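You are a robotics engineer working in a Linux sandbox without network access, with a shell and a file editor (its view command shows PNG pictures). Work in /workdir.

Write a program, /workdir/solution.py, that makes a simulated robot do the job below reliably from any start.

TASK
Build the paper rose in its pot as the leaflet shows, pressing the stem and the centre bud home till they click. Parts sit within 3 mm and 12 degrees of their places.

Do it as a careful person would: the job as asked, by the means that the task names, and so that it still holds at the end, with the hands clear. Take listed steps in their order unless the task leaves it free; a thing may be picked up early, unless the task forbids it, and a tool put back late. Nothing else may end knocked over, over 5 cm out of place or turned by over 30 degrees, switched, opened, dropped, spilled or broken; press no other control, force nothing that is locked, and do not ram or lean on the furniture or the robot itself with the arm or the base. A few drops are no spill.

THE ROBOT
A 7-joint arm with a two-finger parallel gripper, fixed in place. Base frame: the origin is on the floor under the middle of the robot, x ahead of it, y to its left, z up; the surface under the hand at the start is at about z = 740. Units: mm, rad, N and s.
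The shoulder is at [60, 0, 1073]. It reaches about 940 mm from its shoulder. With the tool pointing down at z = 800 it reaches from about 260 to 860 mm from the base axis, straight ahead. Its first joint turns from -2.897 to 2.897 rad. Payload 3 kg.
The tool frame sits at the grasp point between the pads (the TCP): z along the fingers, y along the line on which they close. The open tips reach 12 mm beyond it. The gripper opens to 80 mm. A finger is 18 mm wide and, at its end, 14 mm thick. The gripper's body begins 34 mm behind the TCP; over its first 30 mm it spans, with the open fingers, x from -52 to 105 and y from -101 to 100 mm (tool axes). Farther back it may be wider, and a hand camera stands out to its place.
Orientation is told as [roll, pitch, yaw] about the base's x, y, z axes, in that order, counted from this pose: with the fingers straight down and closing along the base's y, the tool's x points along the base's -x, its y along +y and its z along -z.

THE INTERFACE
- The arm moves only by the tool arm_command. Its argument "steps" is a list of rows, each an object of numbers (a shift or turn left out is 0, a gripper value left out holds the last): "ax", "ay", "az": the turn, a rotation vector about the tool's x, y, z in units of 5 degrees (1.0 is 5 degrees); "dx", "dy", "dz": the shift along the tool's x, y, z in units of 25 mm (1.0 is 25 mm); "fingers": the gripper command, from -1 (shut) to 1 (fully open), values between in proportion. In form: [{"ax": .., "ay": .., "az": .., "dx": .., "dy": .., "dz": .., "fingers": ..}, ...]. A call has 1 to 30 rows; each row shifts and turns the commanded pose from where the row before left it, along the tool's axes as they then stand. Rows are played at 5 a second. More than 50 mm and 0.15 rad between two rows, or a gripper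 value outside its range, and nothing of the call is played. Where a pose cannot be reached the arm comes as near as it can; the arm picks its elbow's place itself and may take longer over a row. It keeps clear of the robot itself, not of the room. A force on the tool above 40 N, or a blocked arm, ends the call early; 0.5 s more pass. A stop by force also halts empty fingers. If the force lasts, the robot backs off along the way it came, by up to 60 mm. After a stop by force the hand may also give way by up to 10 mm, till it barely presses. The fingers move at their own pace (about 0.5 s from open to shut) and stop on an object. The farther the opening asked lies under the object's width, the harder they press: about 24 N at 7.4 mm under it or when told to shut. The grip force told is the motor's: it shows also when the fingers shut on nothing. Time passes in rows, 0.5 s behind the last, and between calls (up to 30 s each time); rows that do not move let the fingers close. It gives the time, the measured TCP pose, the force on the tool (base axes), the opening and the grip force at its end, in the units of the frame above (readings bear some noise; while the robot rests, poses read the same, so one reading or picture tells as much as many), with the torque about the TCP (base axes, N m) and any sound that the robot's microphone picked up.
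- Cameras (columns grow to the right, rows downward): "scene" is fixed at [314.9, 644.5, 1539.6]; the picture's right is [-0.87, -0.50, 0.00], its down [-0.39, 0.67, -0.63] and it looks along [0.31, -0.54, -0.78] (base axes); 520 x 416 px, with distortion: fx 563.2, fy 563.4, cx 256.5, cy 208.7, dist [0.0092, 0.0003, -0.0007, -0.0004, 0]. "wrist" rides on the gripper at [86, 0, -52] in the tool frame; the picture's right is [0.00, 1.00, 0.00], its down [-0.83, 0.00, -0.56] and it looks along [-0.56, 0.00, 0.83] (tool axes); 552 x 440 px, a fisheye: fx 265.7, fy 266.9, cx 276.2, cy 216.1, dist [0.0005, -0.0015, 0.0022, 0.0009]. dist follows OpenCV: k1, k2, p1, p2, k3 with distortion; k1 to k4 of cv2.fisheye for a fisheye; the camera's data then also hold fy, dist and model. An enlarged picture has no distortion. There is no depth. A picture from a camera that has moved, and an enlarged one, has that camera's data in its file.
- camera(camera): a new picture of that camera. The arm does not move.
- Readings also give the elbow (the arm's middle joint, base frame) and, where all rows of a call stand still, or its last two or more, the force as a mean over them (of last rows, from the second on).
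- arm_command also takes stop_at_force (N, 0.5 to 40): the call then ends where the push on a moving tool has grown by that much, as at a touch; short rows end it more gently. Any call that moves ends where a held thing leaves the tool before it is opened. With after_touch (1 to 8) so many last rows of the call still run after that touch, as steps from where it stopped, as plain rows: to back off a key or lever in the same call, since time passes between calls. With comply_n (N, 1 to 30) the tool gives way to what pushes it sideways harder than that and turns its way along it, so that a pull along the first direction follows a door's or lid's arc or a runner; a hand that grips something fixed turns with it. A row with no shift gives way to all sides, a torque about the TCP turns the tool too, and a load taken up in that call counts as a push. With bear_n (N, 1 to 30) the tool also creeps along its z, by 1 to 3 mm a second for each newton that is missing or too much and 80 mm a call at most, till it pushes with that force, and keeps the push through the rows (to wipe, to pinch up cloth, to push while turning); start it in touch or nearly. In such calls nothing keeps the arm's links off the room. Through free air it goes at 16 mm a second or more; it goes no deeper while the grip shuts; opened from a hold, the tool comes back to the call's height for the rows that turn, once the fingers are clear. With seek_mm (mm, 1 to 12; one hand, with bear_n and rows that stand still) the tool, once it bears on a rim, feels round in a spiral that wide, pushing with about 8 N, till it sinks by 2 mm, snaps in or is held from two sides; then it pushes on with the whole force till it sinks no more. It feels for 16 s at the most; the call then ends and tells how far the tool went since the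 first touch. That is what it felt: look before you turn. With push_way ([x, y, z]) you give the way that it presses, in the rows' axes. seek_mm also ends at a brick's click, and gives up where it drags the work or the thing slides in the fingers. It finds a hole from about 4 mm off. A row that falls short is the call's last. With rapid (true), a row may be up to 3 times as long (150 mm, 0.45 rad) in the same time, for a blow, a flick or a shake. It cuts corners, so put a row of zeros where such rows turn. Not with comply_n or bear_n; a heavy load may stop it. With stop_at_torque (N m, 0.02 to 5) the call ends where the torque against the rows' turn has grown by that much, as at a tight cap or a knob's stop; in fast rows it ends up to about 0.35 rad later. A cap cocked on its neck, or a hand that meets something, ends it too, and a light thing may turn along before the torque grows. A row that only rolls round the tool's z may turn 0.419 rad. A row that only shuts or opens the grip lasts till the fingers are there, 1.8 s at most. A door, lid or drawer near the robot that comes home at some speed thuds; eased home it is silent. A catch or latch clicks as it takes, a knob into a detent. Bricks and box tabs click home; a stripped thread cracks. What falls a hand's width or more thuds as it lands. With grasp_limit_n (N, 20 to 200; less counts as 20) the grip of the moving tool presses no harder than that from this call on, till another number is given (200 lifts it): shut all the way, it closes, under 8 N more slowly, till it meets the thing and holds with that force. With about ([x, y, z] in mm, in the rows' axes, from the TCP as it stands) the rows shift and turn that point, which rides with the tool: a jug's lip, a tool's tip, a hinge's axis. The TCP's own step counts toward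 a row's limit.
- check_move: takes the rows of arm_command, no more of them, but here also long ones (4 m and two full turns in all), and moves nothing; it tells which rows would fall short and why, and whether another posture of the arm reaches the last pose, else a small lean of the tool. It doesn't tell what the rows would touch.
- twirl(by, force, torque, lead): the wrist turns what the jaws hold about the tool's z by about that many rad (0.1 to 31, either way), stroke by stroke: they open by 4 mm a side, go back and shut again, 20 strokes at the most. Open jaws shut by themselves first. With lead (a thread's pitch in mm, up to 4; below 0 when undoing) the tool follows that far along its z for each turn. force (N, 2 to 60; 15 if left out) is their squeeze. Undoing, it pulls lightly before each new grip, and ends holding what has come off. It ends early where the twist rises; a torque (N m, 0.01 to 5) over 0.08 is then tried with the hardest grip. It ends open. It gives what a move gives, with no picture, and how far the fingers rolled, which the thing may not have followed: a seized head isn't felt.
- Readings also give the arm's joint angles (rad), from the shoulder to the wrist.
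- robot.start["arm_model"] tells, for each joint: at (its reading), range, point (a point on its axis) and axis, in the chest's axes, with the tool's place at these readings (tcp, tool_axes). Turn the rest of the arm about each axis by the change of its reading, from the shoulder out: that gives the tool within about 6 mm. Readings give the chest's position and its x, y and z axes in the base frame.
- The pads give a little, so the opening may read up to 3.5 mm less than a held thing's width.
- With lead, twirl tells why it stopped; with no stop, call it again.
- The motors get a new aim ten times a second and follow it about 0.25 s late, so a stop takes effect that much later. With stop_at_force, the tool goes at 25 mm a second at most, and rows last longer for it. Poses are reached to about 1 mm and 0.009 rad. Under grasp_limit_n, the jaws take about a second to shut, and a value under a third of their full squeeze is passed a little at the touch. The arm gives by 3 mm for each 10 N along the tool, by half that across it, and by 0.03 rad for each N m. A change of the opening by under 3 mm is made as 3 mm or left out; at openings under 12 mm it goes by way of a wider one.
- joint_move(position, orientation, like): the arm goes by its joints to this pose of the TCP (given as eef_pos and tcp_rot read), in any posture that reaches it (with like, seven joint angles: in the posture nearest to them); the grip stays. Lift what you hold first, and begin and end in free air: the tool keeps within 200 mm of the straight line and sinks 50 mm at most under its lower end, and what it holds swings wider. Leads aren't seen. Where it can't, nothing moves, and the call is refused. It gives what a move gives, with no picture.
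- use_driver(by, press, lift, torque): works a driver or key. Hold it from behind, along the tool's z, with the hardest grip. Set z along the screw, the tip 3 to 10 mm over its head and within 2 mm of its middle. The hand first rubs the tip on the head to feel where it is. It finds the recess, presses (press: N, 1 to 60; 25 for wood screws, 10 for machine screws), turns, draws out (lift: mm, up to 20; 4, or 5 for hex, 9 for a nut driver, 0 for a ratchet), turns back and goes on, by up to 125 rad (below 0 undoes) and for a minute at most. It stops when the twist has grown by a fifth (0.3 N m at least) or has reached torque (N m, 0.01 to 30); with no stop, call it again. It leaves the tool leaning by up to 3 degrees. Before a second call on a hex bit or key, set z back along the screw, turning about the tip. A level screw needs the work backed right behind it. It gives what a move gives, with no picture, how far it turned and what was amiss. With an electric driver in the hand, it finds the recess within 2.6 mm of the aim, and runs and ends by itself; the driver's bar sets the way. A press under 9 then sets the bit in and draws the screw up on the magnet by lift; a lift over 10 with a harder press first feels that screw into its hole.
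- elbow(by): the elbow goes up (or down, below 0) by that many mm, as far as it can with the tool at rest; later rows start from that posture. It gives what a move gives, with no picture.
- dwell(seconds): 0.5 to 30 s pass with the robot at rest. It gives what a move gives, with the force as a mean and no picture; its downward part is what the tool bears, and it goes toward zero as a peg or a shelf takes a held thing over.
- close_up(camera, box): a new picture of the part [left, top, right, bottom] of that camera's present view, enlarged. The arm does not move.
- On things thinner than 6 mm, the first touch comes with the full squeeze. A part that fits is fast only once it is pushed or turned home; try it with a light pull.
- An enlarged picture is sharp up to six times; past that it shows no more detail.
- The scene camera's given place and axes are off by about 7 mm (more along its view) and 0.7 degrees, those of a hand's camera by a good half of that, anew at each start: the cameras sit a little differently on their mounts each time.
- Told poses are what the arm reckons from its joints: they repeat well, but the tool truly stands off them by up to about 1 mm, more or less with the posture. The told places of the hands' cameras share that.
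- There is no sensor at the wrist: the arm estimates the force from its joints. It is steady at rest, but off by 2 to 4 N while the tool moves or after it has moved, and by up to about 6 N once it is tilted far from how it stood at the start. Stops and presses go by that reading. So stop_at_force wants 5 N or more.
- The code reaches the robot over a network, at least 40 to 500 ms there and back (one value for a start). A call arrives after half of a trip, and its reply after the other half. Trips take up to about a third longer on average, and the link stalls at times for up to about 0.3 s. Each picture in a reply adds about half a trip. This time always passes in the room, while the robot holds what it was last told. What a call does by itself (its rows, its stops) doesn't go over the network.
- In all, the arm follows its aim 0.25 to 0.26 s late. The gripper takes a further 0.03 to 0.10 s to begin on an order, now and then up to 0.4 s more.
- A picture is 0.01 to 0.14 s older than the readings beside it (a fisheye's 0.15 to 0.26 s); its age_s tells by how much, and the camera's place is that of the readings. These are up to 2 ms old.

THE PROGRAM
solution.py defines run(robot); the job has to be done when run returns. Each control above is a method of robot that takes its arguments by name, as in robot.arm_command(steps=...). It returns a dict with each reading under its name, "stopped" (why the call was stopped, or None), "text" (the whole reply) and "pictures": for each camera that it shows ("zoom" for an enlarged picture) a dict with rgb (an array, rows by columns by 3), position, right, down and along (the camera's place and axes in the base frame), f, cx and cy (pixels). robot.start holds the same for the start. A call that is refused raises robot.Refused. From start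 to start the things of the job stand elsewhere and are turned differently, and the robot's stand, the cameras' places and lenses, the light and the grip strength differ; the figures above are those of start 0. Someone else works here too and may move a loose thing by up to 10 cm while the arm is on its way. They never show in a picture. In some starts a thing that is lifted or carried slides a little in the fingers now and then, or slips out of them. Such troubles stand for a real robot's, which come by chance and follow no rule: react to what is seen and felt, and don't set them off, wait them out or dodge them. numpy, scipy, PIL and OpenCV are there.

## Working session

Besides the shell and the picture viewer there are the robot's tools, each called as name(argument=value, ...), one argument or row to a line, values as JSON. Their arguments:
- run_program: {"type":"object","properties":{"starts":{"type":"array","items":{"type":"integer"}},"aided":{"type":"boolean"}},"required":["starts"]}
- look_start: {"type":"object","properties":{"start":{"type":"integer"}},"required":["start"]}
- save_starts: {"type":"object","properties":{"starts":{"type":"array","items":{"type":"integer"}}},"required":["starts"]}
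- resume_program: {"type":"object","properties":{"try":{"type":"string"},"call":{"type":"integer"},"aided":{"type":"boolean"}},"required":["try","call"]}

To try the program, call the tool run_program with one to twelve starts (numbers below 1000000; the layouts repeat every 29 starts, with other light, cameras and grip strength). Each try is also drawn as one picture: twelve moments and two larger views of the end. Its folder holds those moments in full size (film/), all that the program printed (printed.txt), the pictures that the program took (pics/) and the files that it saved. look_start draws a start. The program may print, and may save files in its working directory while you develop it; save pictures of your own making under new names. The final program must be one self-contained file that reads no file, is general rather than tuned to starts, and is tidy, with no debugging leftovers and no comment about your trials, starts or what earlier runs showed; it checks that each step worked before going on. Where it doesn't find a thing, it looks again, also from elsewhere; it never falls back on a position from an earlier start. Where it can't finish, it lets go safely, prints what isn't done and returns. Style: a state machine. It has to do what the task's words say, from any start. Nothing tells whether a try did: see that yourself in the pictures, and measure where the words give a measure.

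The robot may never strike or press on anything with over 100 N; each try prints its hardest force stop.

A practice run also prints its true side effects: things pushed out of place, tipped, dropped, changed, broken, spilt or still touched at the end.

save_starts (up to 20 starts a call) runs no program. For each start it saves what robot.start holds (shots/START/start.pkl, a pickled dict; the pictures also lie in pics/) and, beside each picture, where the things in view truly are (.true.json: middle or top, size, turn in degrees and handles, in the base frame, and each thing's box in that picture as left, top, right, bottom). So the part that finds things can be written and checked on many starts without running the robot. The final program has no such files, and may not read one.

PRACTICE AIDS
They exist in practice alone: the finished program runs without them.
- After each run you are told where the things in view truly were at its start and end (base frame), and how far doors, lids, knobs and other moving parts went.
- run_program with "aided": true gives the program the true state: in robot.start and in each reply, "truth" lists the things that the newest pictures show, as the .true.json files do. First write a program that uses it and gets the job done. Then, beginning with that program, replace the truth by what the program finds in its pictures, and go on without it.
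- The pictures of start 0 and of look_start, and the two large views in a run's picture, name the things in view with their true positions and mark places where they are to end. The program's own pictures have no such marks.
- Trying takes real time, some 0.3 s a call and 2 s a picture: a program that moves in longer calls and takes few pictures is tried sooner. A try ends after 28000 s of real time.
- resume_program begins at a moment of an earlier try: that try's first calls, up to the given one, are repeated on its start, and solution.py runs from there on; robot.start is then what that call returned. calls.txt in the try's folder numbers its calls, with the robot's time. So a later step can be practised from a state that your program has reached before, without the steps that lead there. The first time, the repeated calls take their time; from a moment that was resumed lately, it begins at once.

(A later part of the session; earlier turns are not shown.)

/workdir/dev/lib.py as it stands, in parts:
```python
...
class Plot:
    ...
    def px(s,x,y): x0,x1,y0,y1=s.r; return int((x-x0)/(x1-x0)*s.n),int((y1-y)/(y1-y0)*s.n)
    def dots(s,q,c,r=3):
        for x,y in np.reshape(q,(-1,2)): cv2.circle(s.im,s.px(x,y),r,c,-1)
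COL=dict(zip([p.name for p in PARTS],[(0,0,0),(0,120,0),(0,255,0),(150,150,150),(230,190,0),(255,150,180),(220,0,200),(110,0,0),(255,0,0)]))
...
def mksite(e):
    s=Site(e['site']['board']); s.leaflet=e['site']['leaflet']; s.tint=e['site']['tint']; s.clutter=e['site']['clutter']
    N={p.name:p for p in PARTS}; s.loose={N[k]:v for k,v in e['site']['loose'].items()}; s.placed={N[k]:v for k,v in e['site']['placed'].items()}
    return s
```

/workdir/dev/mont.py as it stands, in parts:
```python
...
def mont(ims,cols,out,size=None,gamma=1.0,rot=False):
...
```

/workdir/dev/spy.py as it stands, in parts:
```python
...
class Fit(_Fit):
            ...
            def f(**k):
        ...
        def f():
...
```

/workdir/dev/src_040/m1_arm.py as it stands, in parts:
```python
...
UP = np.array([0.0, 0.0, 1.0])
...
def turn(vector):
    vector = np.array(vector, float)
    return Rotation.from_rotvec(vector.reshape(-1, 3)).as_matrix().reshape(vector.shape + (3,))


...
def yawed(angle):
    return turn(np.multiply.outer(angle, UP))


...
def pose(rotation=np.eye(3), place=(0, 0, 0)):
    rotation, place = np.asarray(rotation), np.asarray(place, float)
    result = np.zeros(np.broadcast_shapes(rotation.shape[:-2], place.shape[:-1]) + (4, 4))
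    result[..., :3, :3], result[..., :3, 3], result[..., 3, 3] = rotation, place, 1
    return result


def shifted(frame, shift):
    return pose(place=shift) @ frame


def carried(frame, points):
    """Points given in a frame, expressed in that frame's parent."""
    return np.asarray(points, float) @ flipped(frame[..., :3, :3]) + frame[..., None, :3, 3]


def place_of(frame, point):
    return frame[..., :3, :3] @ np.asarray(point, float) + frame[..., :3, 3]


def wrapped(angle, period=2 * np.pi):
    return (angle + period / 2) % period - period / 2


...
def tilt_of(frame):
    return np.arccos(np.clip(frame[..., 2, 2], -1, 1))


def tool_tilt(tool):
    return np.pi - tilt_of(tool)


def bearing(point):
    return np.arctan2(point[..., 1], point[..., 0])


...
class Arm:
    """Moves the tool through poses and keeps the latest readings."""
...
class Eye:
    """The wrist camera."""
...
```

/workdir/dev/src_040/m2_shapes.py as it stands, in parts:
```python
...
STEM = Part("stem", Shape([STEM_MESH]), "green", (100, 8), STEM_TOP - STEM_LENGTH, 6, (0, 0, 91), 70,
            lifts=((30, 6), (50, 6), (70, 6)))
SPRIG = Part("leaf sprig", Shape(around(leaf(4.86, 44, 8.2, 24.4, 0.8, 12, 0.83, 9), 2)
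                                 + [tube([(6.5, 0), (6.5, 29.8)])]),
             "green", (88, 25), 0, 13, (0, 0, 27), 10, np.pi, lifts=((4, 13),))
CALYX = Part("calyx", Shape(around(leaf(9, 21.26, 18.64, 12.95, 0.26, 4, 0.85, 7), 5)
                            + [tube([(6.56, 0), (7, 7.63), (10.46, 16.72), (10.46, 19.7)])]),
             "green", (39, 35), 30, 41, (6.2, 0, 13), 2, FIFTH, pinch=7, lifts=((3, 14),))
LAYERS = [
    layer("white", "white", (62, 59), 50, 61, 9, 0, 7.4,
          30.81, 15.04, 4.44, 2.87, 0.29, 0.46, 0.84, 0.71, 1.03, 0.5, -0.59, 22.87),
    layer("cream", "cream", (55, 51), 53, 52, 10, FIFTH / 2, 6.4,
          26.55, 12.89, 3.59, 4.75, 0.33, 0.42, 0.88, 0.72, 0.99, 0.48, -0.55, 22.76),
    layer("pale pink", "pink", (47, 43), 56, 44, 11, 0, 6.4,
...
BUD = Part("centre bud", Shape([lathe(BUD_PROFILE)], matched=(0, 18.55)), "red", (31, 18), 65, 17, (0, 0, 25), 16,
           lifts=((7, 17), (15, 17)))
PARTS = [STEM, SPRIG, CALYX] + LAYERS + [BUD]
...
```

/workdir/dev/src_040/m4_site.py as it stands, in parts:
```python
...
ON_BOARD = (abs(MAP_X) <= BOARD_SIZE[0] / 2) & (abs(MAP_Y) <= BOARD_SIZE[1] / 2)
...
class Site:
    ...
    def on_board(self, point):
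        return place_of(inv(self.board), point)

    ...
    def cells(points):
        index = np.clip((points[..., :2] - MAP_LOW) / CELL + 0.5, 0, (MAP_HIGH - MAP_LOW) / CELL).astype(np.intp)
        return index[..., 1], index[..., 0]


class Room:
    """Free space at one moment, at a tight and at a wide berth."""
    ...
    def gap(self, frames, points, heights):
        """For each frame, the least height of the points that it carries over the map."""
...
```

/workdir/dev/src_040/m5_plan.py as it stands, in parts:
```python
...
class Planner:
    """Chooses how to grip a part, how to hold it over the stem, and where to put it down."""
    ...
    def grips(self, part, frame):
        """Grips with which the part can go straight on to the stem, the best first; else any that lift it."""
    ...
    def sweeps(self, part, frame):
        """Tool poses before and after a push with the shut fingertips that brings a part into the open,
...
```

```bash
cd /workdir; cat dev/lib.py dev/spy.py dev/sab.py dev/t_sweep.py dev/drops.py dev/ed.py; ls runs | tail -30
```

```text
import sys,pickle,json,time,glob,os
for _f in sorted(glob.glob('/workdir/src/m[1-6]*.py')): exec(compile(open(_f).read(),_f,'exec'))
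from mont import mont
np.set_printoptions(suppress=True,linewidth=200)
def mkview(d):
    v=View.__new__(View); v.__dict__.update(d)
    if 'fingers' in d: v.blockers=d['fingers']
    return v
def logs(pat=('018','019')):
    out={}
    for p in pat:
        for f in glob.glob(f'/workdir/runs/{p}_start*/log.pkl'): out[int(f.split('start')[1].split('/')[0])]=pickle.load(open(f,'rb'))
    return dict(sorted(out.items()))
TN={'stem':'rose stem','calyx':'green calyx'}
def tname(p): return TN.get(p.name,p.name)
class Plot:
    def __init__(s,x0,x1,y0,y1,n=700):
        s.r=(x0,x1,y0,y1); s.n=n; s.im=np.full((n,n,3),255,np.uint8)
        for v in np.arange(-4,4,.25):
            a=s.px(v,v); c=(150,150,150) if v%1==0 else (225,225,225)
            cv2.line(s.im,(a[0],0),(a[0],n),c); cv2.line(s.im,(0,a[1]),(n,a[1]),c); cv2.putText(s.im,'%g'%v,(a[0],n-4),0,.35,(0,0,0)); cv2.putText(s.im,'%g'%v,(0,a[1]),0,.35,(0,0,0))
    def px(s,x,y): x0,x1,y0,y1=s.r; return int((x-x0)/(x1-x0)*s.n),int((y1-y)/(y1-y0)*s.n)
    def dots(s,q,c,r=3):
        for x,y in np.reshape(q,(-1,2)): cv2.circle(s.im,s.px(x,y),r,c,-1)
COL=dict(zip([p.name for p in PARTS],[(0,0,0),(0,120,0),(0,255,0),(150,150,150),(230,190,0),(255,150,180),(220,0,200),(110,0,0),(255,0,0)]))

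def drawn(shape,frame,view,gamma=.7):
    o=Outline(shape,frame,view,7); im=(255*(view.rgb/255)**gamma).astype(np.uint8)
    for a,b in zip(o.pixels,o.weights): cv2.circle(im,tuple(np.round(a*8).astype(int)),10,(0,255,255) if b>.5 else (255,255,0),-1,cv2.LINE_AA,3)
    return im
def label(im,t):
    cv2.putText(im,t,(6,26),0,.9,(255,255,255),2); return im
def mksite(e):
    s=Site(e['site']['board']); s.leaflet=e['site']['leaflet']; s.tint=e['site']['tint']; s.clutter=e['site']['clutter']
    N={p.name:p for p in PARTS}; s.loose={N[k]:v for k,v in e['site']['loose'].items()}; s.placed={N[k]:v for k,v in e['site']['placed'].items()}
    return s


# ---- development wrapper
import pickle, time, traceback
_Fit = Fit
JOINTS = []; LOG = []; FITS = []; TRUTH = {}; NOW = [0, 0]; B = []
class Fit(_Fit):
    def __init__(s, *a, **k):
        _Fit.__init__(s, *a, **k); s.args = (a[3:], k); s.truth = dict(TRUTH); s.tool = B[0].arm.tool.copy(); FITS.append(s)
def _name(shape): return next((n for n, v in [(p.name, p.shape) for p in PARTS] + [('tip', STEM_TIP), ('pot', POT)] if v is shape), 'rose')
def _view(v): return {k: x for k, x in v.__dict__.items() if k not in ('smooth', 'edge_maps')}
def run(robot):
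    out = open('trace.txt', 'w')
    class Spy:
        def __getattr__(s, n):
            a = getattr(robot, n)
            if n in ('start', 'Refused'): return a
            def f(**k):
                r = a(**k); NOW[1] += 1
                if 't' in r: NOW[0] = r['t']
                if 'joint angles' in r: JOINTS.append((NOW[1], r['joint angles'], r['eef_pos'], r['tcp_rot'], r.get('width'), r.get('force'), {t['name']: (t.get('centre'), t.get('yaw')) for t in r.get('truth', []) or []}))
                for t in r.get('truth', []) or []: TRUTH[t['name']] = t
                if n == 'joint_move' and max(abs(np.array(r['joint angles']) - k['like'])) > .25: out.write('      call %d swing off %s\n' % (NOW[1], (np.array(r['joint angles']) - k['like']).round(1)))
                if n == 'arm_command' and ((r.get('stopped') and 'as was asked' not in r['text']) or 'heard' in r['text'] or 'reach' in r['text']):
                    out.write('      call %d %s z%.1f %s\n' % (NOW[1], {a: b for a, b in k.items() if a != 'steps'}, r['eef_pos'][2], [l[:110] for l in r['text'].split('\n') if 'stopped' in l or 'heard' in l or 'reach' in l]))
                if n == 'check_move' and 'fall short' in r['text']: out.write('      check: %s\n' % r['text'][:200].replace('\n', ' '))
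                return r
            return f
    b = Builder(Spy()); B.append(b); feel = b.arm.feel
    def felt(goal, force, step=1.0):
        r = feel(goal, force, step)
        if b.hold is not None and b.goal is not None and norm((b.goal - b.arm.tool @ b.hold)[:2, 3]) < 9:
            d = (b.arm.tool @ b.hold - b.goal)[:3, 3]; e = yawed(bearing((b.arm.tool @ b.eye.mount - b.goal)[:3, 3])).T @ d
            out.write('      feel %s %s\n' % (r, e.round(1)))
        return r
    b.arm.feel = felt
    def wrap(name):
        m = getattr(b, name)
        def f():
            del FITS[:]; t0 = time.process_time(); c0 = NOW[1]; res = 'EXC'
            try:
                r = m(); res = ''; return r
            except Exception as e:
                res = 'SETBACK %s' % e; raise
            finally:
                fits = FITS[:] if name not in ('locate', 'calibrate') else sorted(FITS, key=lambda f: -f.quality)[:1]
                out.write('%d t%.0f %s %s cpu%.1f w%.1f/%.0f tilt%+.0f %s %s\n' % (c0, NOW[0], name, b.part.name[:5], time.process_time() - t0, b.arm.width, b.arm.squeeze, np.degrees(tool_tilt(b.arm.tool)) * np.sign(b.arm.tool[2, 0]),
                    ' '.join('[%s q%.2f %s %s]' % (_name(f.shape)[:3], f.quality, ','.join('%.1f' % x for x in f.change[:3]), ','.join('%.0f' % x for x in np.degrees(f.change[3:6]))) for f in fits[:9]), res)); out.flush()
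                LOG.append(dict(state=name, part=b.part.name, call=c0, res=res, truth=dict(TRUTH), tool=b.arm.tool.copy(), hold=b.hold, goal=b.goal, mount=b.eye.mount, width=b.arm.width,
                    site=dict(board=b.site.board, leaflet=b.site.leaflet, tint=b.site.tint, loose={p.name: f for p, f in b.site.loose.items()}, placed={p.name: f for p, f in b.site.placed.items()}, clutter=b.site.clutter),
                    fits=[dict(shape=_name(f.shape), guess=f.guess, frame=f.frame, q=f.quality, args=f.args, truth=f.truth, tool=f.tool, views=[_view(v) for v in f.views]) for f in fits]))
        f.__name__ = name; setattr(b, name, f)
    for name in 'find_board calibrate survey locate reach grasp inspect put_down aim thread push_stem release press verify review nudge twist sweep shed recover finish give_up'.split(): wrap(name)
    import builtins; said = []; globals()['print'] = lambda t: said.append(t.replace(' petal layer', '')[:48] if 'Trace' not in t and 'line' not in t else t)
    try: b.run()
    except Exception: print(traceback.format_exc()[-900:])
    builtins.print('; '.join(said)); pickle.dump(LOG, open('log.pkl', 'wb')); pickle.dump(JOINTS, open('joints.pkl', 'wb'))


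# ---- development: lets chosen parts fall on purpose, to practise recovery
_inspect = Builder.inspect; FELL = set()
def inspect(self):
    if self.part in FELL or self.part.name[:2] not in FALL: return _inspect(self)
    FELL.add(self.part); rnd = np.random.default_rng(int(self.site.board[0, 3] * 100) + len(FELL))
    spot = self.planner.put_downs(self.part, self.hold)[0][:3, 3].copy(); spot[2] = self.site.board[2, 3] + 78
    R = (yawed(rad(np.arange(0, 360, 20)))[:, None] @ turn(np.outer(rad([-105, -95, -85, -70]), [0, 1, 0])) @ HAND_DOWN).reshape(-1, 3, 3)
    R = np.r_[R, (yawed(rad(np.arange(0, 360, 20)))[:, None] @ turn(np.outer(rad([105, 95, 85, 70]), [0, 1, 0])) @ HAND_DOWN).reshape(-1, 3, 3)]
    T = pose(R, spot); room = Room(self.site)
    c = self.arm.strain(T) - 30 * tilt_of(T @ self.hold) + np.where(room.gap(T, self.pilot.points(), room.wide) > 5, 0, np.inf) + rnd.random(len(T))
    for t in T[ranked(c)[:8]]:
        if self.pilot.travel(t): break
    self.arm.set_opening(self.grip.width + GAPE); self.arm.settle()
    raise Setback("SAB %.0f" % np.degrees(tilt_of(self.arm.tool @ self.hold)))
Builder.inspect = inspect
from lib import *
class Rb: start=pickle.load(open('/workdir/shots/0/start.pkl','rb'))
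arm=Arm(Rb); eye=Eye(arm); N={p.name:p for p in PARTS}
for e,n,F,g in pickle.load(open('/tmp/fallen%s.pkl'%sys.argv[1],'rb')):
    if g: continue
    s=mksite(e); part=N[n]; s.loose[part]=F; P=Planner(arm,eye,s); o=''; t=time.time()
    for k in range(3):
        import lib; DBG=lib.DBG=[]; W=P.sweeps(part,s.loose[part])
        if not len(W): o+=' NOSWEEP %s'%DBG[::3]; break
        d=(W[0,1]-W[0,0])[:3,3]; d*=SWEEP/norm(d); s.loose[part]=shifted(s.loose[part],d)
        o+=' %d->%s lean%.0f'%(len(W),s.on_board(place_of(s.loose[part],part.shape.middle))[:2].round(),np.degrees(tool_tilt(W[0,0])))
        if P.grips(part,s.loose[part]): o+=' ok'; break
    print(n[:6],s.on_board(place_of(F,part.shape.middle)).round(),'R %.0f'%norm(F[:2,3]),o,'%.0fs'%(time.time()-t))
from lib import *
import re
for d in sorted(glob.glob('/workdir/runs/0[23]*_start*')):
    if not os.path.exists(d+'/log.pkl') or int(d[14:17])<int(sys.argv[1]): continue
    T=[l.split() for l in open(d+'/trace.txt') if l[0]!=' ']
    if not any(w[2]=='recover' for w in T): continue
    L=pickle.load(open(d+'/log.pkl','rb'))
    if len(L)!=len(T): continue
    for i,e in enumerate(L):
        if e['state']=='recover' and e['hold'] is None and L[i-1]['hold'] is not None:
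            g=max(j for j in range(i) if L[j]['state']=='grasp'); p=next(q for q in PARTS if q.name==e['part'])
            nx=next((x for x in L[i:] if x['state'] in('locate','verify')),L[-1]); t=nx['truth'].get(tname(p)); B=inv(e['site']['board'])
            print(d[14:],e['part'][:5],L[i-1]['state'],'after %ds'%(int(T[i-1][1][1:])-int(T[g][1][1:])),'from',(place_of(B,L[i-1]['tool'][:3,3])-[0,40,0]).round(),'to',(place_of(B,t['centre'])-[0,40,0]).round(),t.get('tilt'),L[i-1]['res'][8:40])
import glob
def sub(p,a,b):
    p=glob.glob('/workdir/src/'+p+'*')[0]; s=open(p).read(); assert s.count(a)==1,(p,a,s.count(a)); open(p,'w').write(s.replace(a,b))
def swap(p,start,end,new):
    p=glob.glob('/workdir/src/'+p+'*')[0]; s=open(p).read(); assert s.count(start)==1,(p,start,s.count(start)); a=s.index(start); b=s.index(end,a+1); open(p,'w').write(s[:a]+new+s[b:])
039_start53
039_start54
039_start55
039_start56
039_start57
040_start60
040_start62
040_start63
040_start64
040_start65
040_start66
040_start67
040_start68
040_start69
040_start70
040_start75
041_start100
041_start101
041_start102
041_start103
041_start104
041_start105
041_start106
041_start107
041_start108
041_start109
041_start110
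041_start111
042_start103
042_start108
```

```bash
cd /workdir/dev; OMP_NUM_THREADS=1 timeout 500 python drops.py 20; cat ../runs/041_start103/printed.txt; cat ../runs/041_start108/printed.txt; ls ../runs/041_start103 ../runs/041_start103/pics | head -80
```

```text
023_start9 calyx thread after 43s from [  1.  -6. 136.] to [223. -35.  12.] 48 a move ended early: stopped in r
025_start10 calyx aim after 3s from [-137.   -6.  123.] to [-180.  -54.   10.] 48 a move ended early: stopped in r
025_start10 calyx aim after 5s from [-50.  37. 191.] to [-92.   4.  12.] 48 a move ended early: stopped in r
028_start7 leaf  aim after 9s from [-142.   12.  240.] to [-172.    7.   12.] 110 a move ended early: the held thi
029_start10 calyx aim after 5s from [-198.  -48.  194.] to [-210.  -53.   10.] 180 a move ended early: the held thi
029_start10 calyx put_down after 4s from [243. -49.  97.] to [245. -52.  10.] 180 a move ended early: the held thi
029_start10 calyx put_down after 13s from [257. -48.  26.] to [245. -62.  10.] 180 a move ended early: stopped in r
029_start10 calyx put_down after 5s from [203. -44. 190.] to [212. -48.  10.] 180 a move ended early: the held thi
029_start10 calyx put_down after 10s from [-246. -114.  190.] to [-237. -110.   12.] 48 a move ended early: the held thi
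029_start10 cream aim after 3s from [ -43. -151.  198.] to [ -45. -157.   11.] 0 a move ended early: stopped in r
029_start7 pale  aim after 4s from [173. -62. 198.] to [171. -73.  11.] 0 a move ended early: stopped in r
029_start7 red p grasp after 0s from [ 244. -162.   71.] to [ 245. -161.   11.] 0 a move ended early: stopped in r
030_start18 stem inspect after 9s from [ 158. -158.   78.] to [ 143. -198.   -1.] 83 SAB 81
030_start19 stem inspect after 12s from [-234. -164.   78.] to [-215. -124.    3.] 90 SAB 95
030_start21 stem inspect after 11s from [ 173. -160.   78.] to [ 188. -117.    3.] 90 SAB 95
030_start22 stem inspect after 11s from [  62. -160.   78.] to [  99. -138.    3.] 90 SAB 95
031_start18 stem inspect after 8s from [ 158. -159.   78.] to [ 130. -192.    0.] 83 SAB 81
031_start18 leaf  inspect after 11s from [-176. -129.   78.] to [-158. -113.   11.] 71 SAB 86
031_start18 calyx inspect after 14s from [ 164. -125.   78.] to [ 138. -121.   10.] 0 SAB 85
031_start18 white inspect after 8s from [ 160. -113.   78.] to [ 112. -111.   13.] 7 SAB 95
031_start18 cream inspect after 10s from [ 160. -111.   78.] to [ 109. -140.   11.] 0 SAB 115
031_start18 pale  inspect after 10s from [ 175. -112.   78.] to [143. -97.  12.] 7 SAB 95
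031_start18 deep  inspect after 9s from [ 160. -112.   78.] to [ 127. -105.   14.] 33 SAB 90
031_start18 red p inspect after 9s from [175. -80.  78.] to [123. -57.  11.] 77 SAB 95
031_start18 centr inspect after 6s from [-167. -101.   78.] to [-154.  -86.    8.] 89 SAB 54
031_start19 stem inspect after 12s from [-233. -164.   78.] to [-202. -133.    3.] 90 SAB 95
031_start19 leaf  inspect after 11s from [-160. -128.   78.] to [-169. -108.   11.] 71 SAB 100
031_start19 calyx grasp after 0s from [-100. -230.   52.] to [-111. -235.    1.] 48 a move ended early: stopped in r
031_start19 calyx inspect after 8s from [-195. -120.   78.] to [-203. -125.   10.] 180 SAB 120
031_start19 white inspect after 11s from [ -64. -129.   78.] to [  -3. -117.   17.] 31 SAB 95
031_start19 cream inspect after 12s from [ -48. -128.   78.] to [ -11. -111.   15.] 21 SAB 95
031_start19 pale  inspect after 14s from [-159. -129.   78.] to [-124. -113.   11.] 0 SAB 90
031_start19 deep  inspect after 10s from [ -49. -128.   78.] to [ -11. -112.   11.] 0 SAB 95
031_start19 red p inspect after 12s from [-194. -125.   78.] to [-210. -103.   11.] 77 SAB 125
031_start19 centr inspect after 11s from [-195. -119.   78.] to [-162. -130.    8.] 89 SAB 175
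031_start21 stem inspect after 11s from [ 173. -161.   78.] to [ 189. -119.    3.] 90 SAB 95
031_start21 leaf  inspect after 14s from [238. -32.  78.] to [215. -36.  11.] 71 SAB 96
031_start21 calyx inspect after 4s from [ -90. -147.  156.] to [-134.  -70.   13.] 49 a move ended early: the held thi
031_start21 calyx put_down after 28s from [253. -43.  59.] to [247. -78.  11.] 38 a move ended early: stopped in r
031_start21 white inspect after 8s from [224. -31.  78.] to [194. -14.  11.] 0 SAB 70
031_start21 cream inspect after 12s from [224. -31.  78.] to [185.   5.  11.] 0 SAB 115
031_start21 pale  inspect after 10s from [223. -32.  78.] to [185. -10.  11.] 0 SAB 100
031_start21 deep  inspect after 12s from [224. -32.  78.] to [188. -12.  11.] 0 SAB 95
031_start21 red p inspect after 10s from [240. -33.  78.] to [209. -14.  11.] 0 SAB 94
031_start21 centr inspect after 9s from [240. -22.  78.] to [249. -16.  15.] 180 SAB 175
031_start21 centr aim after 6s from [213. -38. 202.] to [212. -34.   8.] 89 a move ended early: the held thi
031_start21 centr aim after 6s from [166. -18. 216.] to [141. -10.   8.] 89 a move ended early: the held thi
031_start22 stem inspect after 12s from [  77. -160.   78.] to [ 114. -138.    3.] 90 SAB 95
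031_start22 leaf  inspect after 11s from [  80. -128.   78.] to [ 100. -106.   11.] 71 SAB 95
031_start22 calyx inspect after 10s from [  83. -117.   79.] to [  72. -131.   10.] 180 SAB 95
031_start22 white inspect after 10s from [-160. -112.   78.] to [-151.  -76.   11.] 0 SAB 79
031_start22 cream inspect after 11s from [ 176. -112.   78.] to [205. -83.  13.] 8 SAB 95
031_start22 pale  inspect after 11s from [192. -47.  78.] to [215. -15.  11.] 0 SAB 94
031_start22 deep  inspect after 10s from [176. -80.  78.] to [205. -53.  11.] 0 SAB 95
031_start22 red p inspect after 13s from [176. -79.  78.] to [127. -59.  11.] 77 SAB 95
031_start22 centr inspect after 13s from [ 183. -142.   78.] to [ 153. -136.    8.] 89 SAB 155
032_start26 pale  grasp after 0s from [ 113. -211.   60.] to [ 113. -211.    2.] 0 a move ended early: stopped in r
032_start31 pale  aim after 4s from [ 270. -140.  190.] to [ 267. -141.   11.] 0 a move ended early: stopped in r
033_start32 calyx aim after 30s from [-32.  57. 197.] to [-66. 123.   5.] 148 a move ended early: stopped in r
034_start42 cream grasp after 0s from [-272. -106.   67.] to [-273. -105.   11.] 0 a move ended early: stopped in r
034_start42 pale  aim after 7s from [202.  74. 171.] to [208.  76.  11.] 0 a move ended early: the held thi
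034_start42 centr put_down after 19s from [-141. -139.   32.] to [-143. -129.    8.] 89 a move ended early: stopped in r
036_start43 leaf  aim after 3s from [-175.   44.  179.] to [-174.   46.   15.] 0 a move ended early: stopped in r
037_start29 leaf  inspect after 1s from [-238.   29.   74.] to [-237.   30.   15.] 0 it cannot be made out in the han
037_start29 calyx aim after 7s from [ 68. -25. 213.] to [-10.  85. 139.] 26 a move ended early: the held thi
037_start29 centr put_down after 13s from [191. -40.  58.] to [194. -26.   8.] 89 a move ended early: stopped in r
037_start43 cream aim after 3s from [-118. -159.  189.] to [-119. -159.   11.] 0 a move ended early: stopped in r
037_start43 pale  aim after 4s from [ 269. -136.  195.] to [ 265. -139.   11.] 0 a move ended early: stopped in r
037_start43 pale  inspect after 1s from [ 267. -140.   68.] to [ 266. -138.   11.] 0 it cannot be made out in the han
calyx: a move ended early: stopped in row 4: the held thing left the tool; the commanded pose is now the measured one
calyx: it is not where it was expected
calyx: it is not where it was expected
calyx: it is not where it was expected
calyx: it is not where it was expected
calyx: it is not where it was expected
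calyx: it is not where it was expected
calyx: it is not where it was expected
calyx: it is not where it was expected
calyx: it is not where it was expected
calyx: it is not where it was expected
calyx: it is not where it was expected
calyx: it is not where it was expected
calyx: it is not where it was expected
calyx: it is not where it was expected
Not done: calyx, white petal layer, cream petal layer, pale pink petal layer, deep pink petal layer, red petal layer, centre bud
calyx: a move ended early: the held thing left the tool; the commanded pose is now the measured one
calyx: it can neither be gripped nor pushed into the open
calyx: it can neither be gripped nor pushed into the open
calyx: it can neither be gripped nor pushed into the open
calyx: it can neither be gripped nor pushed into the open
calyx: it can neither be gripped nor pushed into the open
calyx: it can neither be gripped nor pushed into the open
calyx: it can neither be gripped nor pushed into the open
calyx: it can neither be gripped nor pushed into the open
calyx: it can neither be gripped nor pushed into the open
calyx: it can neither be gripped nor pushed into the open
calyx: it can neither be gripped nor pushed into the open
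calyx: it can neither be gripped nor pushed into the open
Not done: calyx, white petal layer, cream petal layer, pale pink petal layer, deep pink petal layer, red petal layer, centre bud
../runs/041_start103:
calls.txt
film
film.png
pics
printed.txt
solution.py

../runs/041_start103/pics:
000_scene.json
000_scene.png
000_wrist.json
000_wrist.png
001_scene.json
001_scene.png
007_wrist.json
007_wrist.png
011_wrist.json
011_wrist.png
016_wrist.json
016_wrist.png
022_zoom.json
022_zoom.png
028_zoom.json
028_zoom.png
033_zoom.json
033_zoom.png
037_zoom.json
037_zoom.png
042_zoom.json
042_zoom.png
047_wrist.json
047_wrist.png
052_wrist.json
052_wrist.png
056_wrist.json
056_wrist.png
062_zoom.json
062_zoom.png
066_zoom.json
066_zoom.png
072_zoom.json
072_zoom.png
085_zoom.json
085_zoom.png
089_zoom.json
089_zoom.png
094_zoom.json
094_zoom.png
098_zoom.json
098_zoom.png
103_zoom.json
103_zoom.png
112_zoom.json
112_zoom.png
133_zoom.json
133_zoom.png
137_zoom.json
137_zoom.png
143_zoom.json
143_zoom.png
147_zoom.json
147_zoom.png
152_zoom.json
152_zoom.png
156_zoom.json
156_zoom.png
165_zoom.json
165_zoom.png
172_zoom.json
172_zoom.png
175_zoom.json
175_zoom.png
181_zoom.json
181_zoom.png
185_zoom.json
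185_zoom.png
190_zoom.json
190_zoom.png
198_zoom.json
```

View /workdir/start0/pics/000_wrist.png

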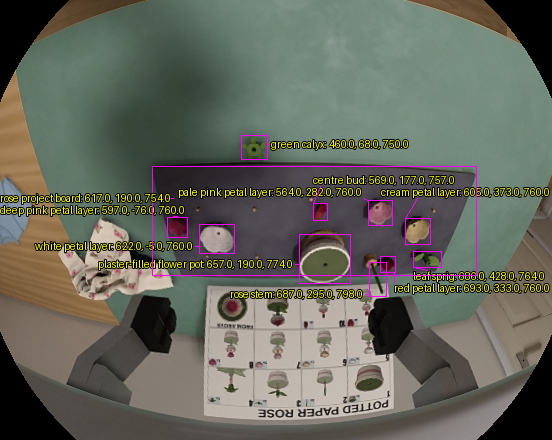

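```bash
cd /workdir/dev; cat mont.py; python - <<'E'
from PIL import Image
import glob,numpy as np,cv2
from mont import mont
ims=[]
for r in ('041_start103','041_start108'):
    fs=sorted(glob.glob(f'/workdir/runs/{r}/pics/*.png'),key=lambda f:int(f.split('/')[-1].split('_')[0]))
    print(r,[f.split('/')[-1][:-4] for f in fs if int(f.split('/')[-1].split('_')[0])>185][:24])
E
```

```text
import sys,glob,numpy as np
from PIL import Image
def mont(ims,cols,out,size=None,gamma=1.0,rot=False):
    ims=[Image.open(i).convert('RGB') if isinstance(i,str) else Image.fromarray(i) if isinstance(i,np.ndarray) else i for i in ims]
    if size: ims=[i.resize((size,int(size*i.height/i.width)),Image.LANCZOS) for i in ims]
    w=max(i.width for i in ims);h=max(i.height for i in ims)
    M=Image.new('RGB',(w*cols,h*((len(ims)+cols-1)//cols)))
    for j,i in enumerate(ims): M.paste(i.rotate(180) if rot else i,(j%cols*w,j//cols*h))
    if gamma!=1: M=Image.fromarray((255*(np.array(M)/255)**gamma).astype(np.uint8))
    M.save(out)
041_start103 ['190_zoom', '198_zoom', '207_zoom', '211_zoom', '219_zoom', '223_zoom', '231_zoom', '238_zoom', '241_zoom', '245_zoom', '249_zoom', '264_wrist', '269_wrist', '273_wrist', '278_wrist', '282_wrist', '287_wrist', '292_zoom', '297_zoom', '304_wrist', '308_wrist', '312_wrist', '317_wrist', '321_wrist']
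041_start108 ['186_zoom', '194_zoom', '202_zoom', '206_zoom', '211_zoom', '215_zoom', '222_zoom', '234_zoom', '237_zoom', '251_wrist', '255_wrist', '260_wrist', '267_zoom', '274_zoom', '290_wrist', '294_wrist', '298_wrist', '302_wrist', '307_wrist', '311_wrist', '318_zoom', '323_zoom', '331_wrist', '336_wrist']
```

```bash
cd /workdir/dev; python - <<'E'
from mont import mont
a='/workdir/runs/041_start103/pics/';b='/workdir/runs/041_start108/pics/'
mont([a+'269_wrist.png',a+'292_zoom.png',a+'297_zoom.png',b+'255_wrist.png',b+'267_zoom.png',b+'274_zoom.png'],3,'/tmp/m.png',size=500,gamma=.8)
E
```

```text
(no output)
```

View /tmp/m.png

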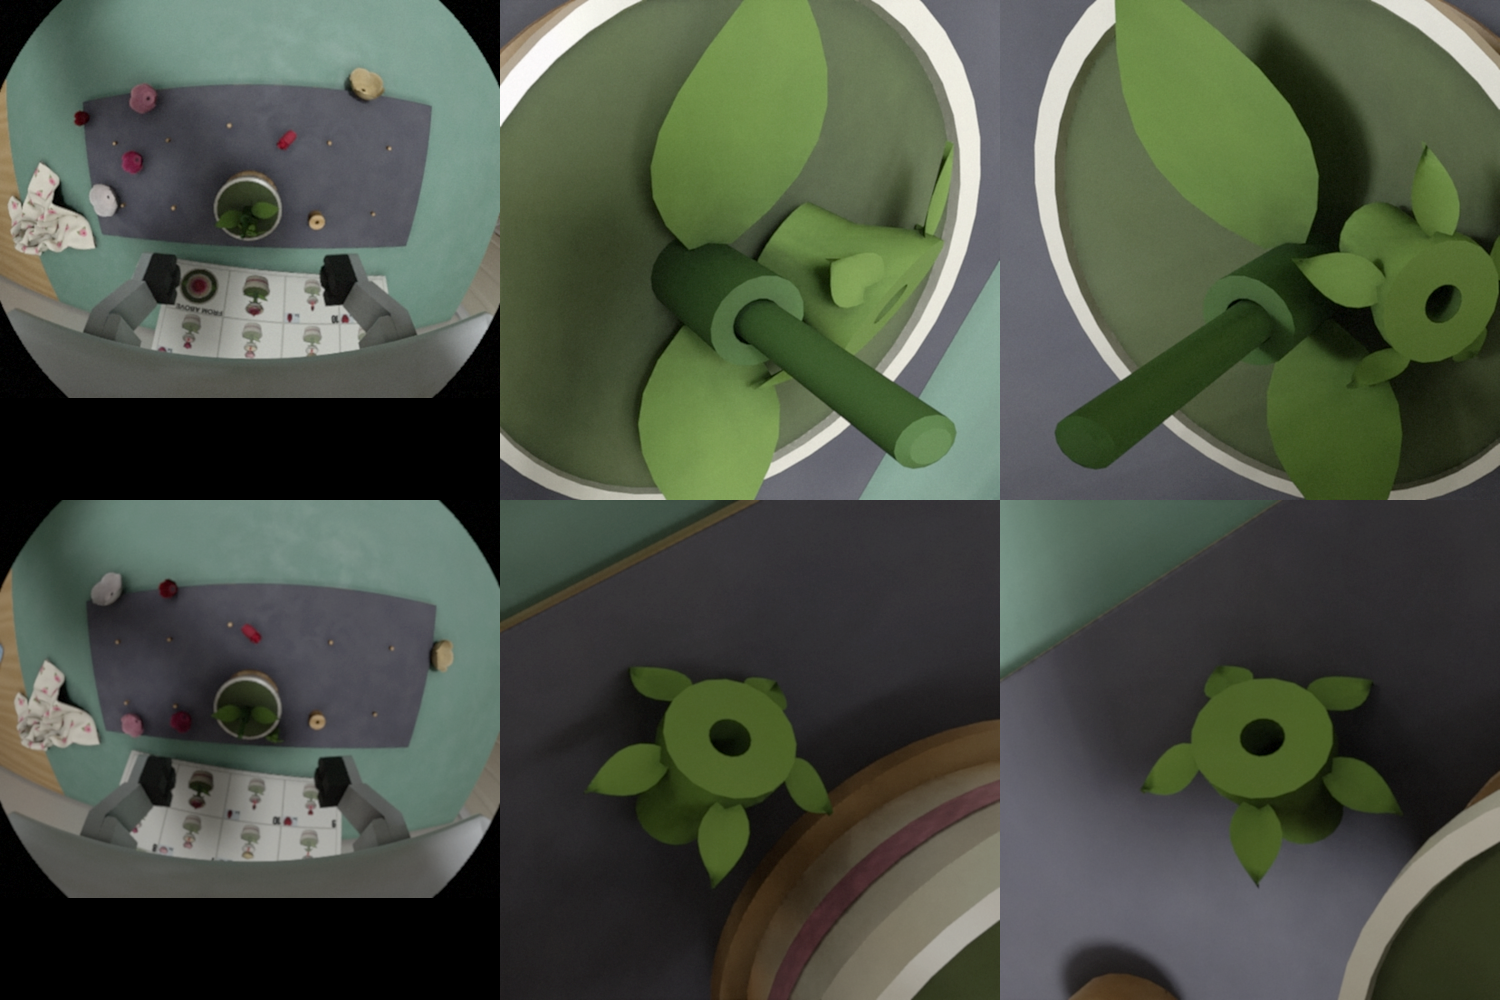

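```bash
cd /workdir/dev; cat > t_sites.py <<'E'
from lib import *
S={}
for d in sorted(glob.glob('/workdir/runs/03[89]_start*')+glob.glob('/workdir/runs/040_start*')+glob.glob('/workdir/runs/042_start*')):
    L=pickle.load(open(d+'/log.pkl','rb')); n=int(d.split('start')[1])
    st={}
    for e in L:
        if e['state']=='aim': st[e['part']]=dict(site=e['site'])
    S[n]=st
    s=mksite(st['calyx']); p=s.pot[:3,3]
    print(n,n%29,'pot R %.0f bearing %.0f boardyaw-bearing %.0f'%(norm(p[:2]),np.degrees(bearing(p)),np.degrees(wrapped(bearing(s.board[:3,1])-bearing(p)))),'leaflet',s.leaflet.round().ravel())
pickle.dump(S,open('sites.pkl','wb'))
E
OMP_NUM_THREADS=1 python t_sites.py
```

```text
30 1 pot R 759 bearing 40 boardyaw-bearing 4 leaflet [-212.  183.  206.  159.]
32 3 pot R 663 bearing 8 boardyaw-bearing -7 leaflet [-234.  167.  184.  175.]
47 18 pot R 721 bearing 11 boardyaw-bearing -11 leaflet [-144.  143.  272.  166.]
58 0 pot R 684 bearing 16 boardyaw-bearing -16 leaflet [-170.  158.  244.  159.]
71 13 pot R 764 bearing 52 boardyaw-bearing -7 leaflet [-200.  175.  216.  198.]
72 14 pot R 759 bearing 48 boardyaw-bearing -3 leaflet [-202.  169.  212.  193.]
73 15 pot R 731 bearing 15 boardyaw-bearing -15 leaflet [-220.  147.  196.  188.]
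74 16 pot R 770 bearing 55 boardyaw-bearing -10 leaflet [-270.  195.  142.  164.]
48 19 pot R 774 bearing 33 boardyaw-bearing 12 leaflet [-150.  180.  264.  169.]
49 20 pot R 672 bearing 12 boardyaw-bearing -12 leaflet [-186.  192.  228.  179.]
50 21 pot R 746 bearing 19 boardyaw-bearing -19 leaflet [-170.  200.  244.  165.]
51 22 pot R 712 bearing 7 boardyaw-bearing -7 leaflet [-166.  193.  248.  153.]
52 23 pot R 721 bearing 11 boardyaw-bearing -11 leaflet [-184.  197.  234.  175.]
53 24 pot R 809 bearing 48 boardyaw-bearing -3 leaflet [-146.  199.  264.  158.]
54 25 pot R 671 bearing 12 boardyaw-bearing -12 leaflet [-154.  176.  262.  199.]
55 26 pot R 818 bearing 55 boardyaw-bearing -10 leaflet [-184.  153.  228.  179.]
56 27 pot R 663 bearing 8 boardyaw-bearing -8 leaflet [-180.  162.  234.  199.]
57 28 pot R 771 bearing 56 boardyaw-bearing -11 leaflet [-264.  193.  150.  169.]
60 2 pot R 769 bearing 56 boardyaw-bearing -11 leaflet [-170.  164.  244.  151.]
62 4 pot R 659 bearing 4 boardyaw-bearing -3 leaflet [-258.  159.  156.  185.]
63 5 pot R 733 bearing 15 boardyaw-bearing -15 leaflet [-240.  148.  174.  178.]
64 6 pot R 713 bearing 7 boardyaw-bearing -6 leaflet [-262.  197.  152.  148.]
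65 7 pot R 708 bearing 3 boardyaw-bearing -4 leaflet [-206.  165.  212.  187.]
66 8 pot R 758 bearing 48 boardyaw-bearing -3 leaflet [-136.  169.  280.  200.]
67 9 pot R 720 bearing 11 boardyaw-bearing -10 leaflet [-168.  196.  244.  178.]
68 10 pot R 664 bearing 8 boardyaw-bearing -7 leaflet [-246.  148.  168.  154.]
69 11 pot R 762 bearing 7 boardyaw-bearing -7 leaflet [-204.  182.  214.  175.]
70 12 pot R 818 bearing 10 boardyaw-bearing -10 leaflet [-192.  157.  224.  194.]
75 17 pot R 762 bearing 52 boardyaw-bearing -6 leaflet [-160.  189.  254.  158.]
103 16 pot R 769 bearing 55 boardyaw-bearing -10 leaflet [-272.  194.  146.  163.]
108 21 pot R 746 bearing 19 boardyaw-bearing -19 leaflet [-170.  200.  244.  166.]
```

```bash
cd /workdir/dev; cat > t_zone.py <<'E'
from lib import *
class Rb: start=pickle.load(open('/workdir/shots/0/start.pkl','rb'))
arm=Arm(Rb); eye=Eye(arm); N={p.name:p for p in PARTS}
S=pickle.load(open('sites.pkl','rb'))
TILT={'calyx':[0,48,180],'leaf sprig':[0,71,110],'centre bud':[89],'red petal layer':[0,77]}
def case(k):
    r=np.random.default_rng(k)
    while True:
        n=r.choice(list(S)); part=[CALYX,CALYX,CALYX,SPRIG,BUD,BUD,*LAYERS][r.integers(11)]
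        s=mksite(S[n][part.name]); s.loose.pop(part,None)
        R=yawed(r.uniform(0,7))@turn([0,rad(r.choice(TILT.get(part.name,[0]))),0])@yawed(rad(36) if part is CALYX else rad(90) if part is SPRIG else 0)
        xy=np.array([r.uniform(-125,125),r.uniform(-40,165),0]); F=s.board@pose(R,xy-R@part.shape.middle)
        room=Room(s); P=carried(inv(s.board)@F,part.shape.corners)
        lift=(np.where(ON_BOARD,0,-9)[s.cells(P)]-P[:,2]).max(); F=shifted(F,lift*UP)
        if room.gap(F[None],part.shape.points,room.bare)[0]>-1.5 and (abs(xy[1]-130)>12): return n,s,part,F
if __name__=='__main__':
  for k in range(int(sys.argv[1]),int(sys.argv[2])):
    n,s,part,F=case(k); s.loose[part]=F; P=Planner(arm,eye,s); o=''; t=time.time(); ok=False
    for j in range(6):
        if P.grips(part,s.loose[part]): ok=True; break
        W=P.sweeps(part,s.loose[part])
        if not len(W): o+=' NOSWEEP'; break
        d=(W[0,1]-W[0,0])[:3,3]; d*=(norm(d)-3)/norm(d); s.loose[part]=shifted(s.loose[part],d)
        o+=' %d->%s l%.0f'%(len(W),s.on_board(place_of(s.loose[part],part.shape.middle))[:2].round(),np.degrees(tool_tilt(W[0,0])))
    print('ok ' if ok else 'BAD',k,n,part.name[:5],'t%.0f'%np.degrees(tilt_of(F)),s.on_board(place_of(F,part.shape.middle))[:2].round(),'R%.0f'%norm(F[:2,3]),o,'%.0fs'%(time.time()-t),flush=True)
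E
export OMP_NUM_THREADS=1; (timeout 560 python t_zone.py 0 70 > /tmp/z1.txt &  timeout 560 python t_zone.py 70 140 > /tmp/z2.txt; wait); cat /tmp/z1.txt /tmp/z2.txt | grep BAD; cat /tmp/z[12].txt | cut -c1-3 | sort | uniq -c; cat /tmp/z[12].txt | grep ok | grep -c -- '->'
```

```text
BAD 0 72 pale  t0 [ 27. 110.] R827  NOSWEEP 3s
BAD 6 53 red p t0 [-43.  99.] R871  NOSWEEP 2s
BAD 7 108 centr t89 [ 13. 164.] R863  NOSWEEP 2s
BAD 24 57 centr t89 [-23. 153.] R902  NOSWEEP 2s
BAD 32 70 calyx t48 [-44. 101.] R891  NOSWEEP 1s
BAD 41 32 centr t89 [119. 150.] R782  57->[185. 128.] l24 12->[111. 121.] l12 NOSWEEP 5s
BAD 43 48 centr t89 [114. 143.] R907  NOSWEEP 2s
BAD 46 55 deep  t0 [-57.  87.] R876  NOSWEEP 3s
BAD 61 53 centr t89 [ 43. 105.] R885  NOSWEEP 1s
BAD 68 55 centr t89 [43. 88.] R867  NOSWEEP 1s
BAD 88 55 calyx t180 [47. 96.] R867  NOSWEEP 1s
BAD 92 108 calyx t48 [ 75. 163.] R848  5->[153. 155.] l36 38->[ 82. 163.] l12 4->[160. 155.] l12 35->[ 88. 147.] l24 8->[166. 139.] l24 20->[ 95. 146.] l12 8s
BAD 97 71 cream t0 [  5. 161.] R883  NOSWEEP 2s
BAD 99 103 centr t89 [  3. 159.] R896  NOSWEEP 2s
BAD 102 53 calyx t0 [-51. 100.] R873  NOSWEEP 1s
BAD 106 57 red p t0 [ -9. 158.] R888  NOSWEEP 2s
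BAD 107 56 centr t89 [-21. 163.] R782  NOSWEEP 2s
BAD 119 53 red p t77 [-89. 115.] R903  NOSWEEP 2s
     18 BAD
    122 ok 
9
```

```bash
cd /workdir/dev; cat > t_aimpos.py <<'E'
from lib import *
out=[]
for d in sorted(glob.glob('/workdir/runs/03[89]_start*')+glob.glob('/workdir/runs/040_start*')):
    L=pickle.load(open(d+'/log.pkl','rb')); n=int(d.split('start')[1])
    for e in L:
        if e['state']=='aim' and e['fits'] and e['hold'] is not None:
            p=next(q for q in PARTS if q.name==e['part'])
            for v in e['fits'][0]['views']:
                out.append((n,p.name,place_of(inv(e['site']['board'])@v['camera']@inv(e['mount'])@e['hold'],p.shape.middle)))
pickle.dump(out,open('aimpos.pkl','wb'))
P=Plot(-2,2,-1.5,2.5,700)
cv2.circle(P.im,P.px(0,.4),int(.46*175),(0,0,0),1)
for n,name,q in out: P.dots(q[:2]/100,COL[name])
cv2.imwrite('/tmp/m.png',P.im[...,::-1])
for p in PARTS:
    q=np.array([q for n,name,q in out if name==p.name]); r=norm(q[:,:2]-[0,40],axis=1)
    print(p.name[:6],'over pot %.2f'%(r<50).mean(),'behind %.2f'%((r>50)&(q[:,1]>60)&(abs(q[:,0])<90)).mean(),'z',q[:,2].mean().round())
E
OMP_NUM_THREADS=1 python t_aimpos.py
```

```text
stem over pot 0.00 behind 0.98 z 83.0
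leaf s over pot 0.08 behind 0.73 z 188.0
calyx over pot 0.02 behind 0.95 z 191.0
white  over pot 0.02 behind 0.91 z 183.0
cream  over pot 0.02 behind 0.90 z 190.0
pale p over pot 0.09 behind 0.88 z 184.0
deep p over pot 0.05 behind 0.92 z 181.0
red pe over pot 0.02 behind 0.87 z 180.0
centre over pot 0.23 behind 0.22 z 190.0
```

View /tmp/m.png

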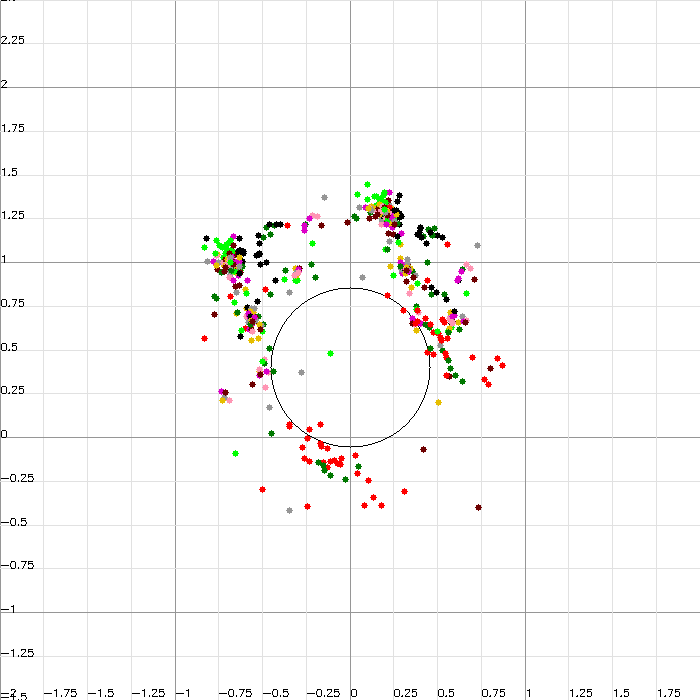

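```bash
cd /workdir/dev; cat > t_top.py <<'E'
from t_zone import *
def topcase(k):
    r=np.random.default_rng(k)
    while True:
        n=r.choice(list(S)); part=[CALYX,CALYX,CALYX,SPRIG,BUD,*LAYERS][r.integers(10)]
        for _ in range(30):
            s=mksite(S[n][part.name]); s.loose.pop(part,None)
            R=yawed(r.uniform(0,7))@turn([0,rad(r.choice(TILT.get(part.name,[0]))),0])@yawed(rad(36) if part is CALYX else rad(90) if part is SPRIG else 0)
            xy=yawed(r.uniform(0,7))[:,0]*r.uniform(12,36); F=s.pot@pose(R,xy-R@part.shape.middle)
            F=shifted(F,(s.pot[2,3]-1.1-carried(F,part.shape.corners)[:,2].min())*UP)
            from scipy.spatial import cKDTree
            rose=np.concatenate([carried(f,p.shape.points) for p,f in s.placed.items()])
            if cKDTree(rose).query(carried(F,part.shape.points))[0].min()>1.2 and norm((carried(F,part.shape.points)-s.pot[:3,3])[:,:2],axis=1).min()>6.5: return n,s,part,F
def nearcase(k):
    r=np.random.default_rng(k); A=pickle.load(open('aimpos.pkl','rb'))
    while True:
        n,name,q=A[r.integers(len(A))]; part=N[name]
        if part is STEM or (part is not CALYX and r.random()<.6): continue
        s=mksite(S[n][part.name]); s.loose.pop(part,None)
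        R=yawed(r.uniform(0,7))@turn([0,rad(r.choice(TILT.get(part.name,[0]))),0])@yawed(rad(36) if part is CALYX else rad(90) if part is SPRIG else 0)
        xy=np.r_[q[:2]+r.normal(0,18,2),0]; F=s.board@pose(R,xy-R@part.shape.middle)
        room=Room(s); P=carried(inv(s.board)@F,part.shape.corners)
        lift=(np.where(ON_BOARD,0,-9)[s.cells(P)]-P[:,2]).max(); F=shifted(F,lift*UP)
        if room.gap(F[None],part.shape.points,room.bare)[0]>-1.5 and not(130<xy[1]<142): return n,s,part,F
def chain(k,n,s,part,F):
    s.loose[part]=F; P=Planner(arm,eye,s); o=''; t=time.time(); ok=False
    for j in range(6):
        if P.grips(part,s.loose[part]): ok=True; break
        W=P.sweeps(part,s.loose[part])
        if not len(W): o+=' NOSWEEP'; break
        d=(W[0,1]-W[0,0])[:3,3]; d*=(norm(d)-3)/norm(d); G=shifted(s.loose[part],d)
        m=place_of(G,part.shape.middle); off=(m-s.pot[:3,3])*[1,1,0]
        if m[2]>s.pot[2,3] and norm(off)>46:
            G=shifted(G,off/norm(off)*max(50+part.size[1]/2-norm(off),0))
        if norm(off)>46:
            Q=carried(inv(s.board)@G,part.shape.corners); G=shifted(G,(np.where(ON_BOARD,0,-9)[s.cells(Q)]-Q[:,2]).max()*UP)
        s.loose[part]=G
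        o+=' %d->%s l%.0f'%(len(W),s.on_board(place_of(G,part.shape.middle))[:2].round(),np.degrees(tool_tilt(W[0,0])))
    print('ok ' if ok else 'BAD',k,n,part.name[:5],'t%.0f'%np.degrees(tilt_of(F)),s.on_board(place_of(F,part.shape.middle))[:2].round(),'R%.0f'%norm(F[:2,3]),o,'%.0fs'%(time.time()-t),flush=True)
if __name__=='__main__':
    f=dict(top=topcase,near=nearcase,zone=case)[sys.argv[1]]
    ks=range(int(sys.argv[2]),int(sys.argv[3])) if sys.argv[2][0]!='k' else map(int,sys.argv[3:])
    for k in ks: chain(k,*f(k))
E
export OMP_NUM_THREADS=1; (timeout 560 python t_top.py top 0 60 > /tmp/z1.txt &  timeout 560 python t_top.py near 0 100 > /tmp/z2.txt; wait); for f in 1 2; do grep BAD /tmp/z$f.txt; cut -c1-3 /tmp/z$f.txt | sort | uniq -c; grep ok /tmp/z$f.txt | grep -c -- '->'; done; cut -d' ' -f1,5 /tmp/z1.txt | sort | uniq -c
```

```text
BAD 0 63 red p t0 [-2. 71.] R763  NOSWEEP 2s
BAD 1 66 calyx t48 [-6. 61.] R776  NOSWEEP 2s
BAD 4 65 red p t77 [8. 6.] R684  NOSWEEP 1s
BAD 5 63 deep  t0 [-1. 73.] R765  NOSWEEP 2s
BAD 6 68 red p t0 [13. 11.] R634  NOSWEEP 2s
BAD 7 108 deep  t0 [-6. 71.] R777  NOSWEEP 2s
BAD 9 53 deep  t0 [-12.  69.] R838  NOSWEEP 2s
BAD 10 67 red p t77 [4. 8.] R681  NOSWEEP 1s
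BAD 13 70 deep  t0 [-5. 70.] R849  NOSWEEP 2s
BAD 14 71 deep  t0 [7. 8.] R731  NOSWEEP 2s
BAD 17 65 deep  t0 [-6. 73.] R742  NOSWEEP 2s
BAD 19 60 centr t89 [10. 11.] R725  NOSWEEP 1s
BAD 26 69 centr t89 [26. 53.] R757  NOSWEEP 2s
BAD 28 63 deep  t0 [ 7. 72.] R762  NOSWEEP 2s
BAD 31 57 red p t77 [-20.  10.] R742  NOSWEEP 1s
BAD 32 70 calyx t180 [-15.  60.] R841  NOSWEEP 2s
BAD 33 70 centr t89 [-24.  58.] R851  NOSWEEP 2s
BAD 38 74 centr t89 [ 9. 14.] R727  NOSWEEP 2s
BAD 41 63 red p t77 [13. 10.] R691  NOSWEEP 2s
BAD 43 55 cream t0 [ 1. 74.] R852  NOSWEEP 2s
BAD 46 55 red p t77 [-12.   8.] R785  NOSWEEP 1s
BAD 50 67 pale  t0 [-7. 72.] R753  NOSWEEP 3s
BAD 51 51 red p t0 [ 0. 71.] R743  NOSWEEP 2s
BAD 52 103 cream t0 [-5. 74.] R804  NOSWEEP 3s
BAD 56 60 red p t0 [-6. 11.] R742  NOSWEEP 2s
BAD 59 56 red p t77 [-13.   7.] R638  NOSWEEP 2s
     26 BAD
     34 ok 
2
BAD 0 47 calyx t0 [-65. 126.] R819  NOSWEEP 1s
BAD 1 55 calyx t0 [-61. 106.] R896  NOSWEEP 1s
BAD 9 63 red p t77 [ 35. 116.] R799  NOSWEEP 2s
BAD 18 62 red p t77 [ 26. 128.] R746  NOSWEEP 1s
BAD 27 63 calyx t180 [  1. 150.] R839  NOSWEEP 1s
BAD 44 62 deep  t0 [-23. 104.] R724  NOSWEEP 3s
BAD 45 56 red p t77 [ 27. 126.] R753  NOSWEEP 2s
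BAD 49 32 calyx t48 [-65.  84.] R723  4->[-33. 152.] l24 NOSWEEP 3s
BAD 50 65 red p t77 [ -9. 161.] R836  NOSWEEP 2s
BAD 54 30 centr t89 [ 41. 106.] R815  NOSWEEP 2s
BAD 70 60 red p t0 [-62.  91.] R833  NOSWEEP 2s
BAD 71 74 cream t0 [ 42. 108.] R830  NOSWEEP 3s
BAD 77 58 centr t89 [ 40. 120.] R747  NOSWEEP 2s
BAD 78 51 calyx t48 [  9. 144.] R808  NOSWEEP 1s
BAD 85 32 calyx t48 [ 18. 145.] R766  NOSWEEP 2s
     15 BAD
     85 ok 
8
      8 BAD 
     10 BAD p
      2 BAD t0
      1 BAD t180
      1 BAD t48
      4 BAD t89
     18 ok calyx
      1 ok deep
     10 ok leaf
      5 ok pale
```

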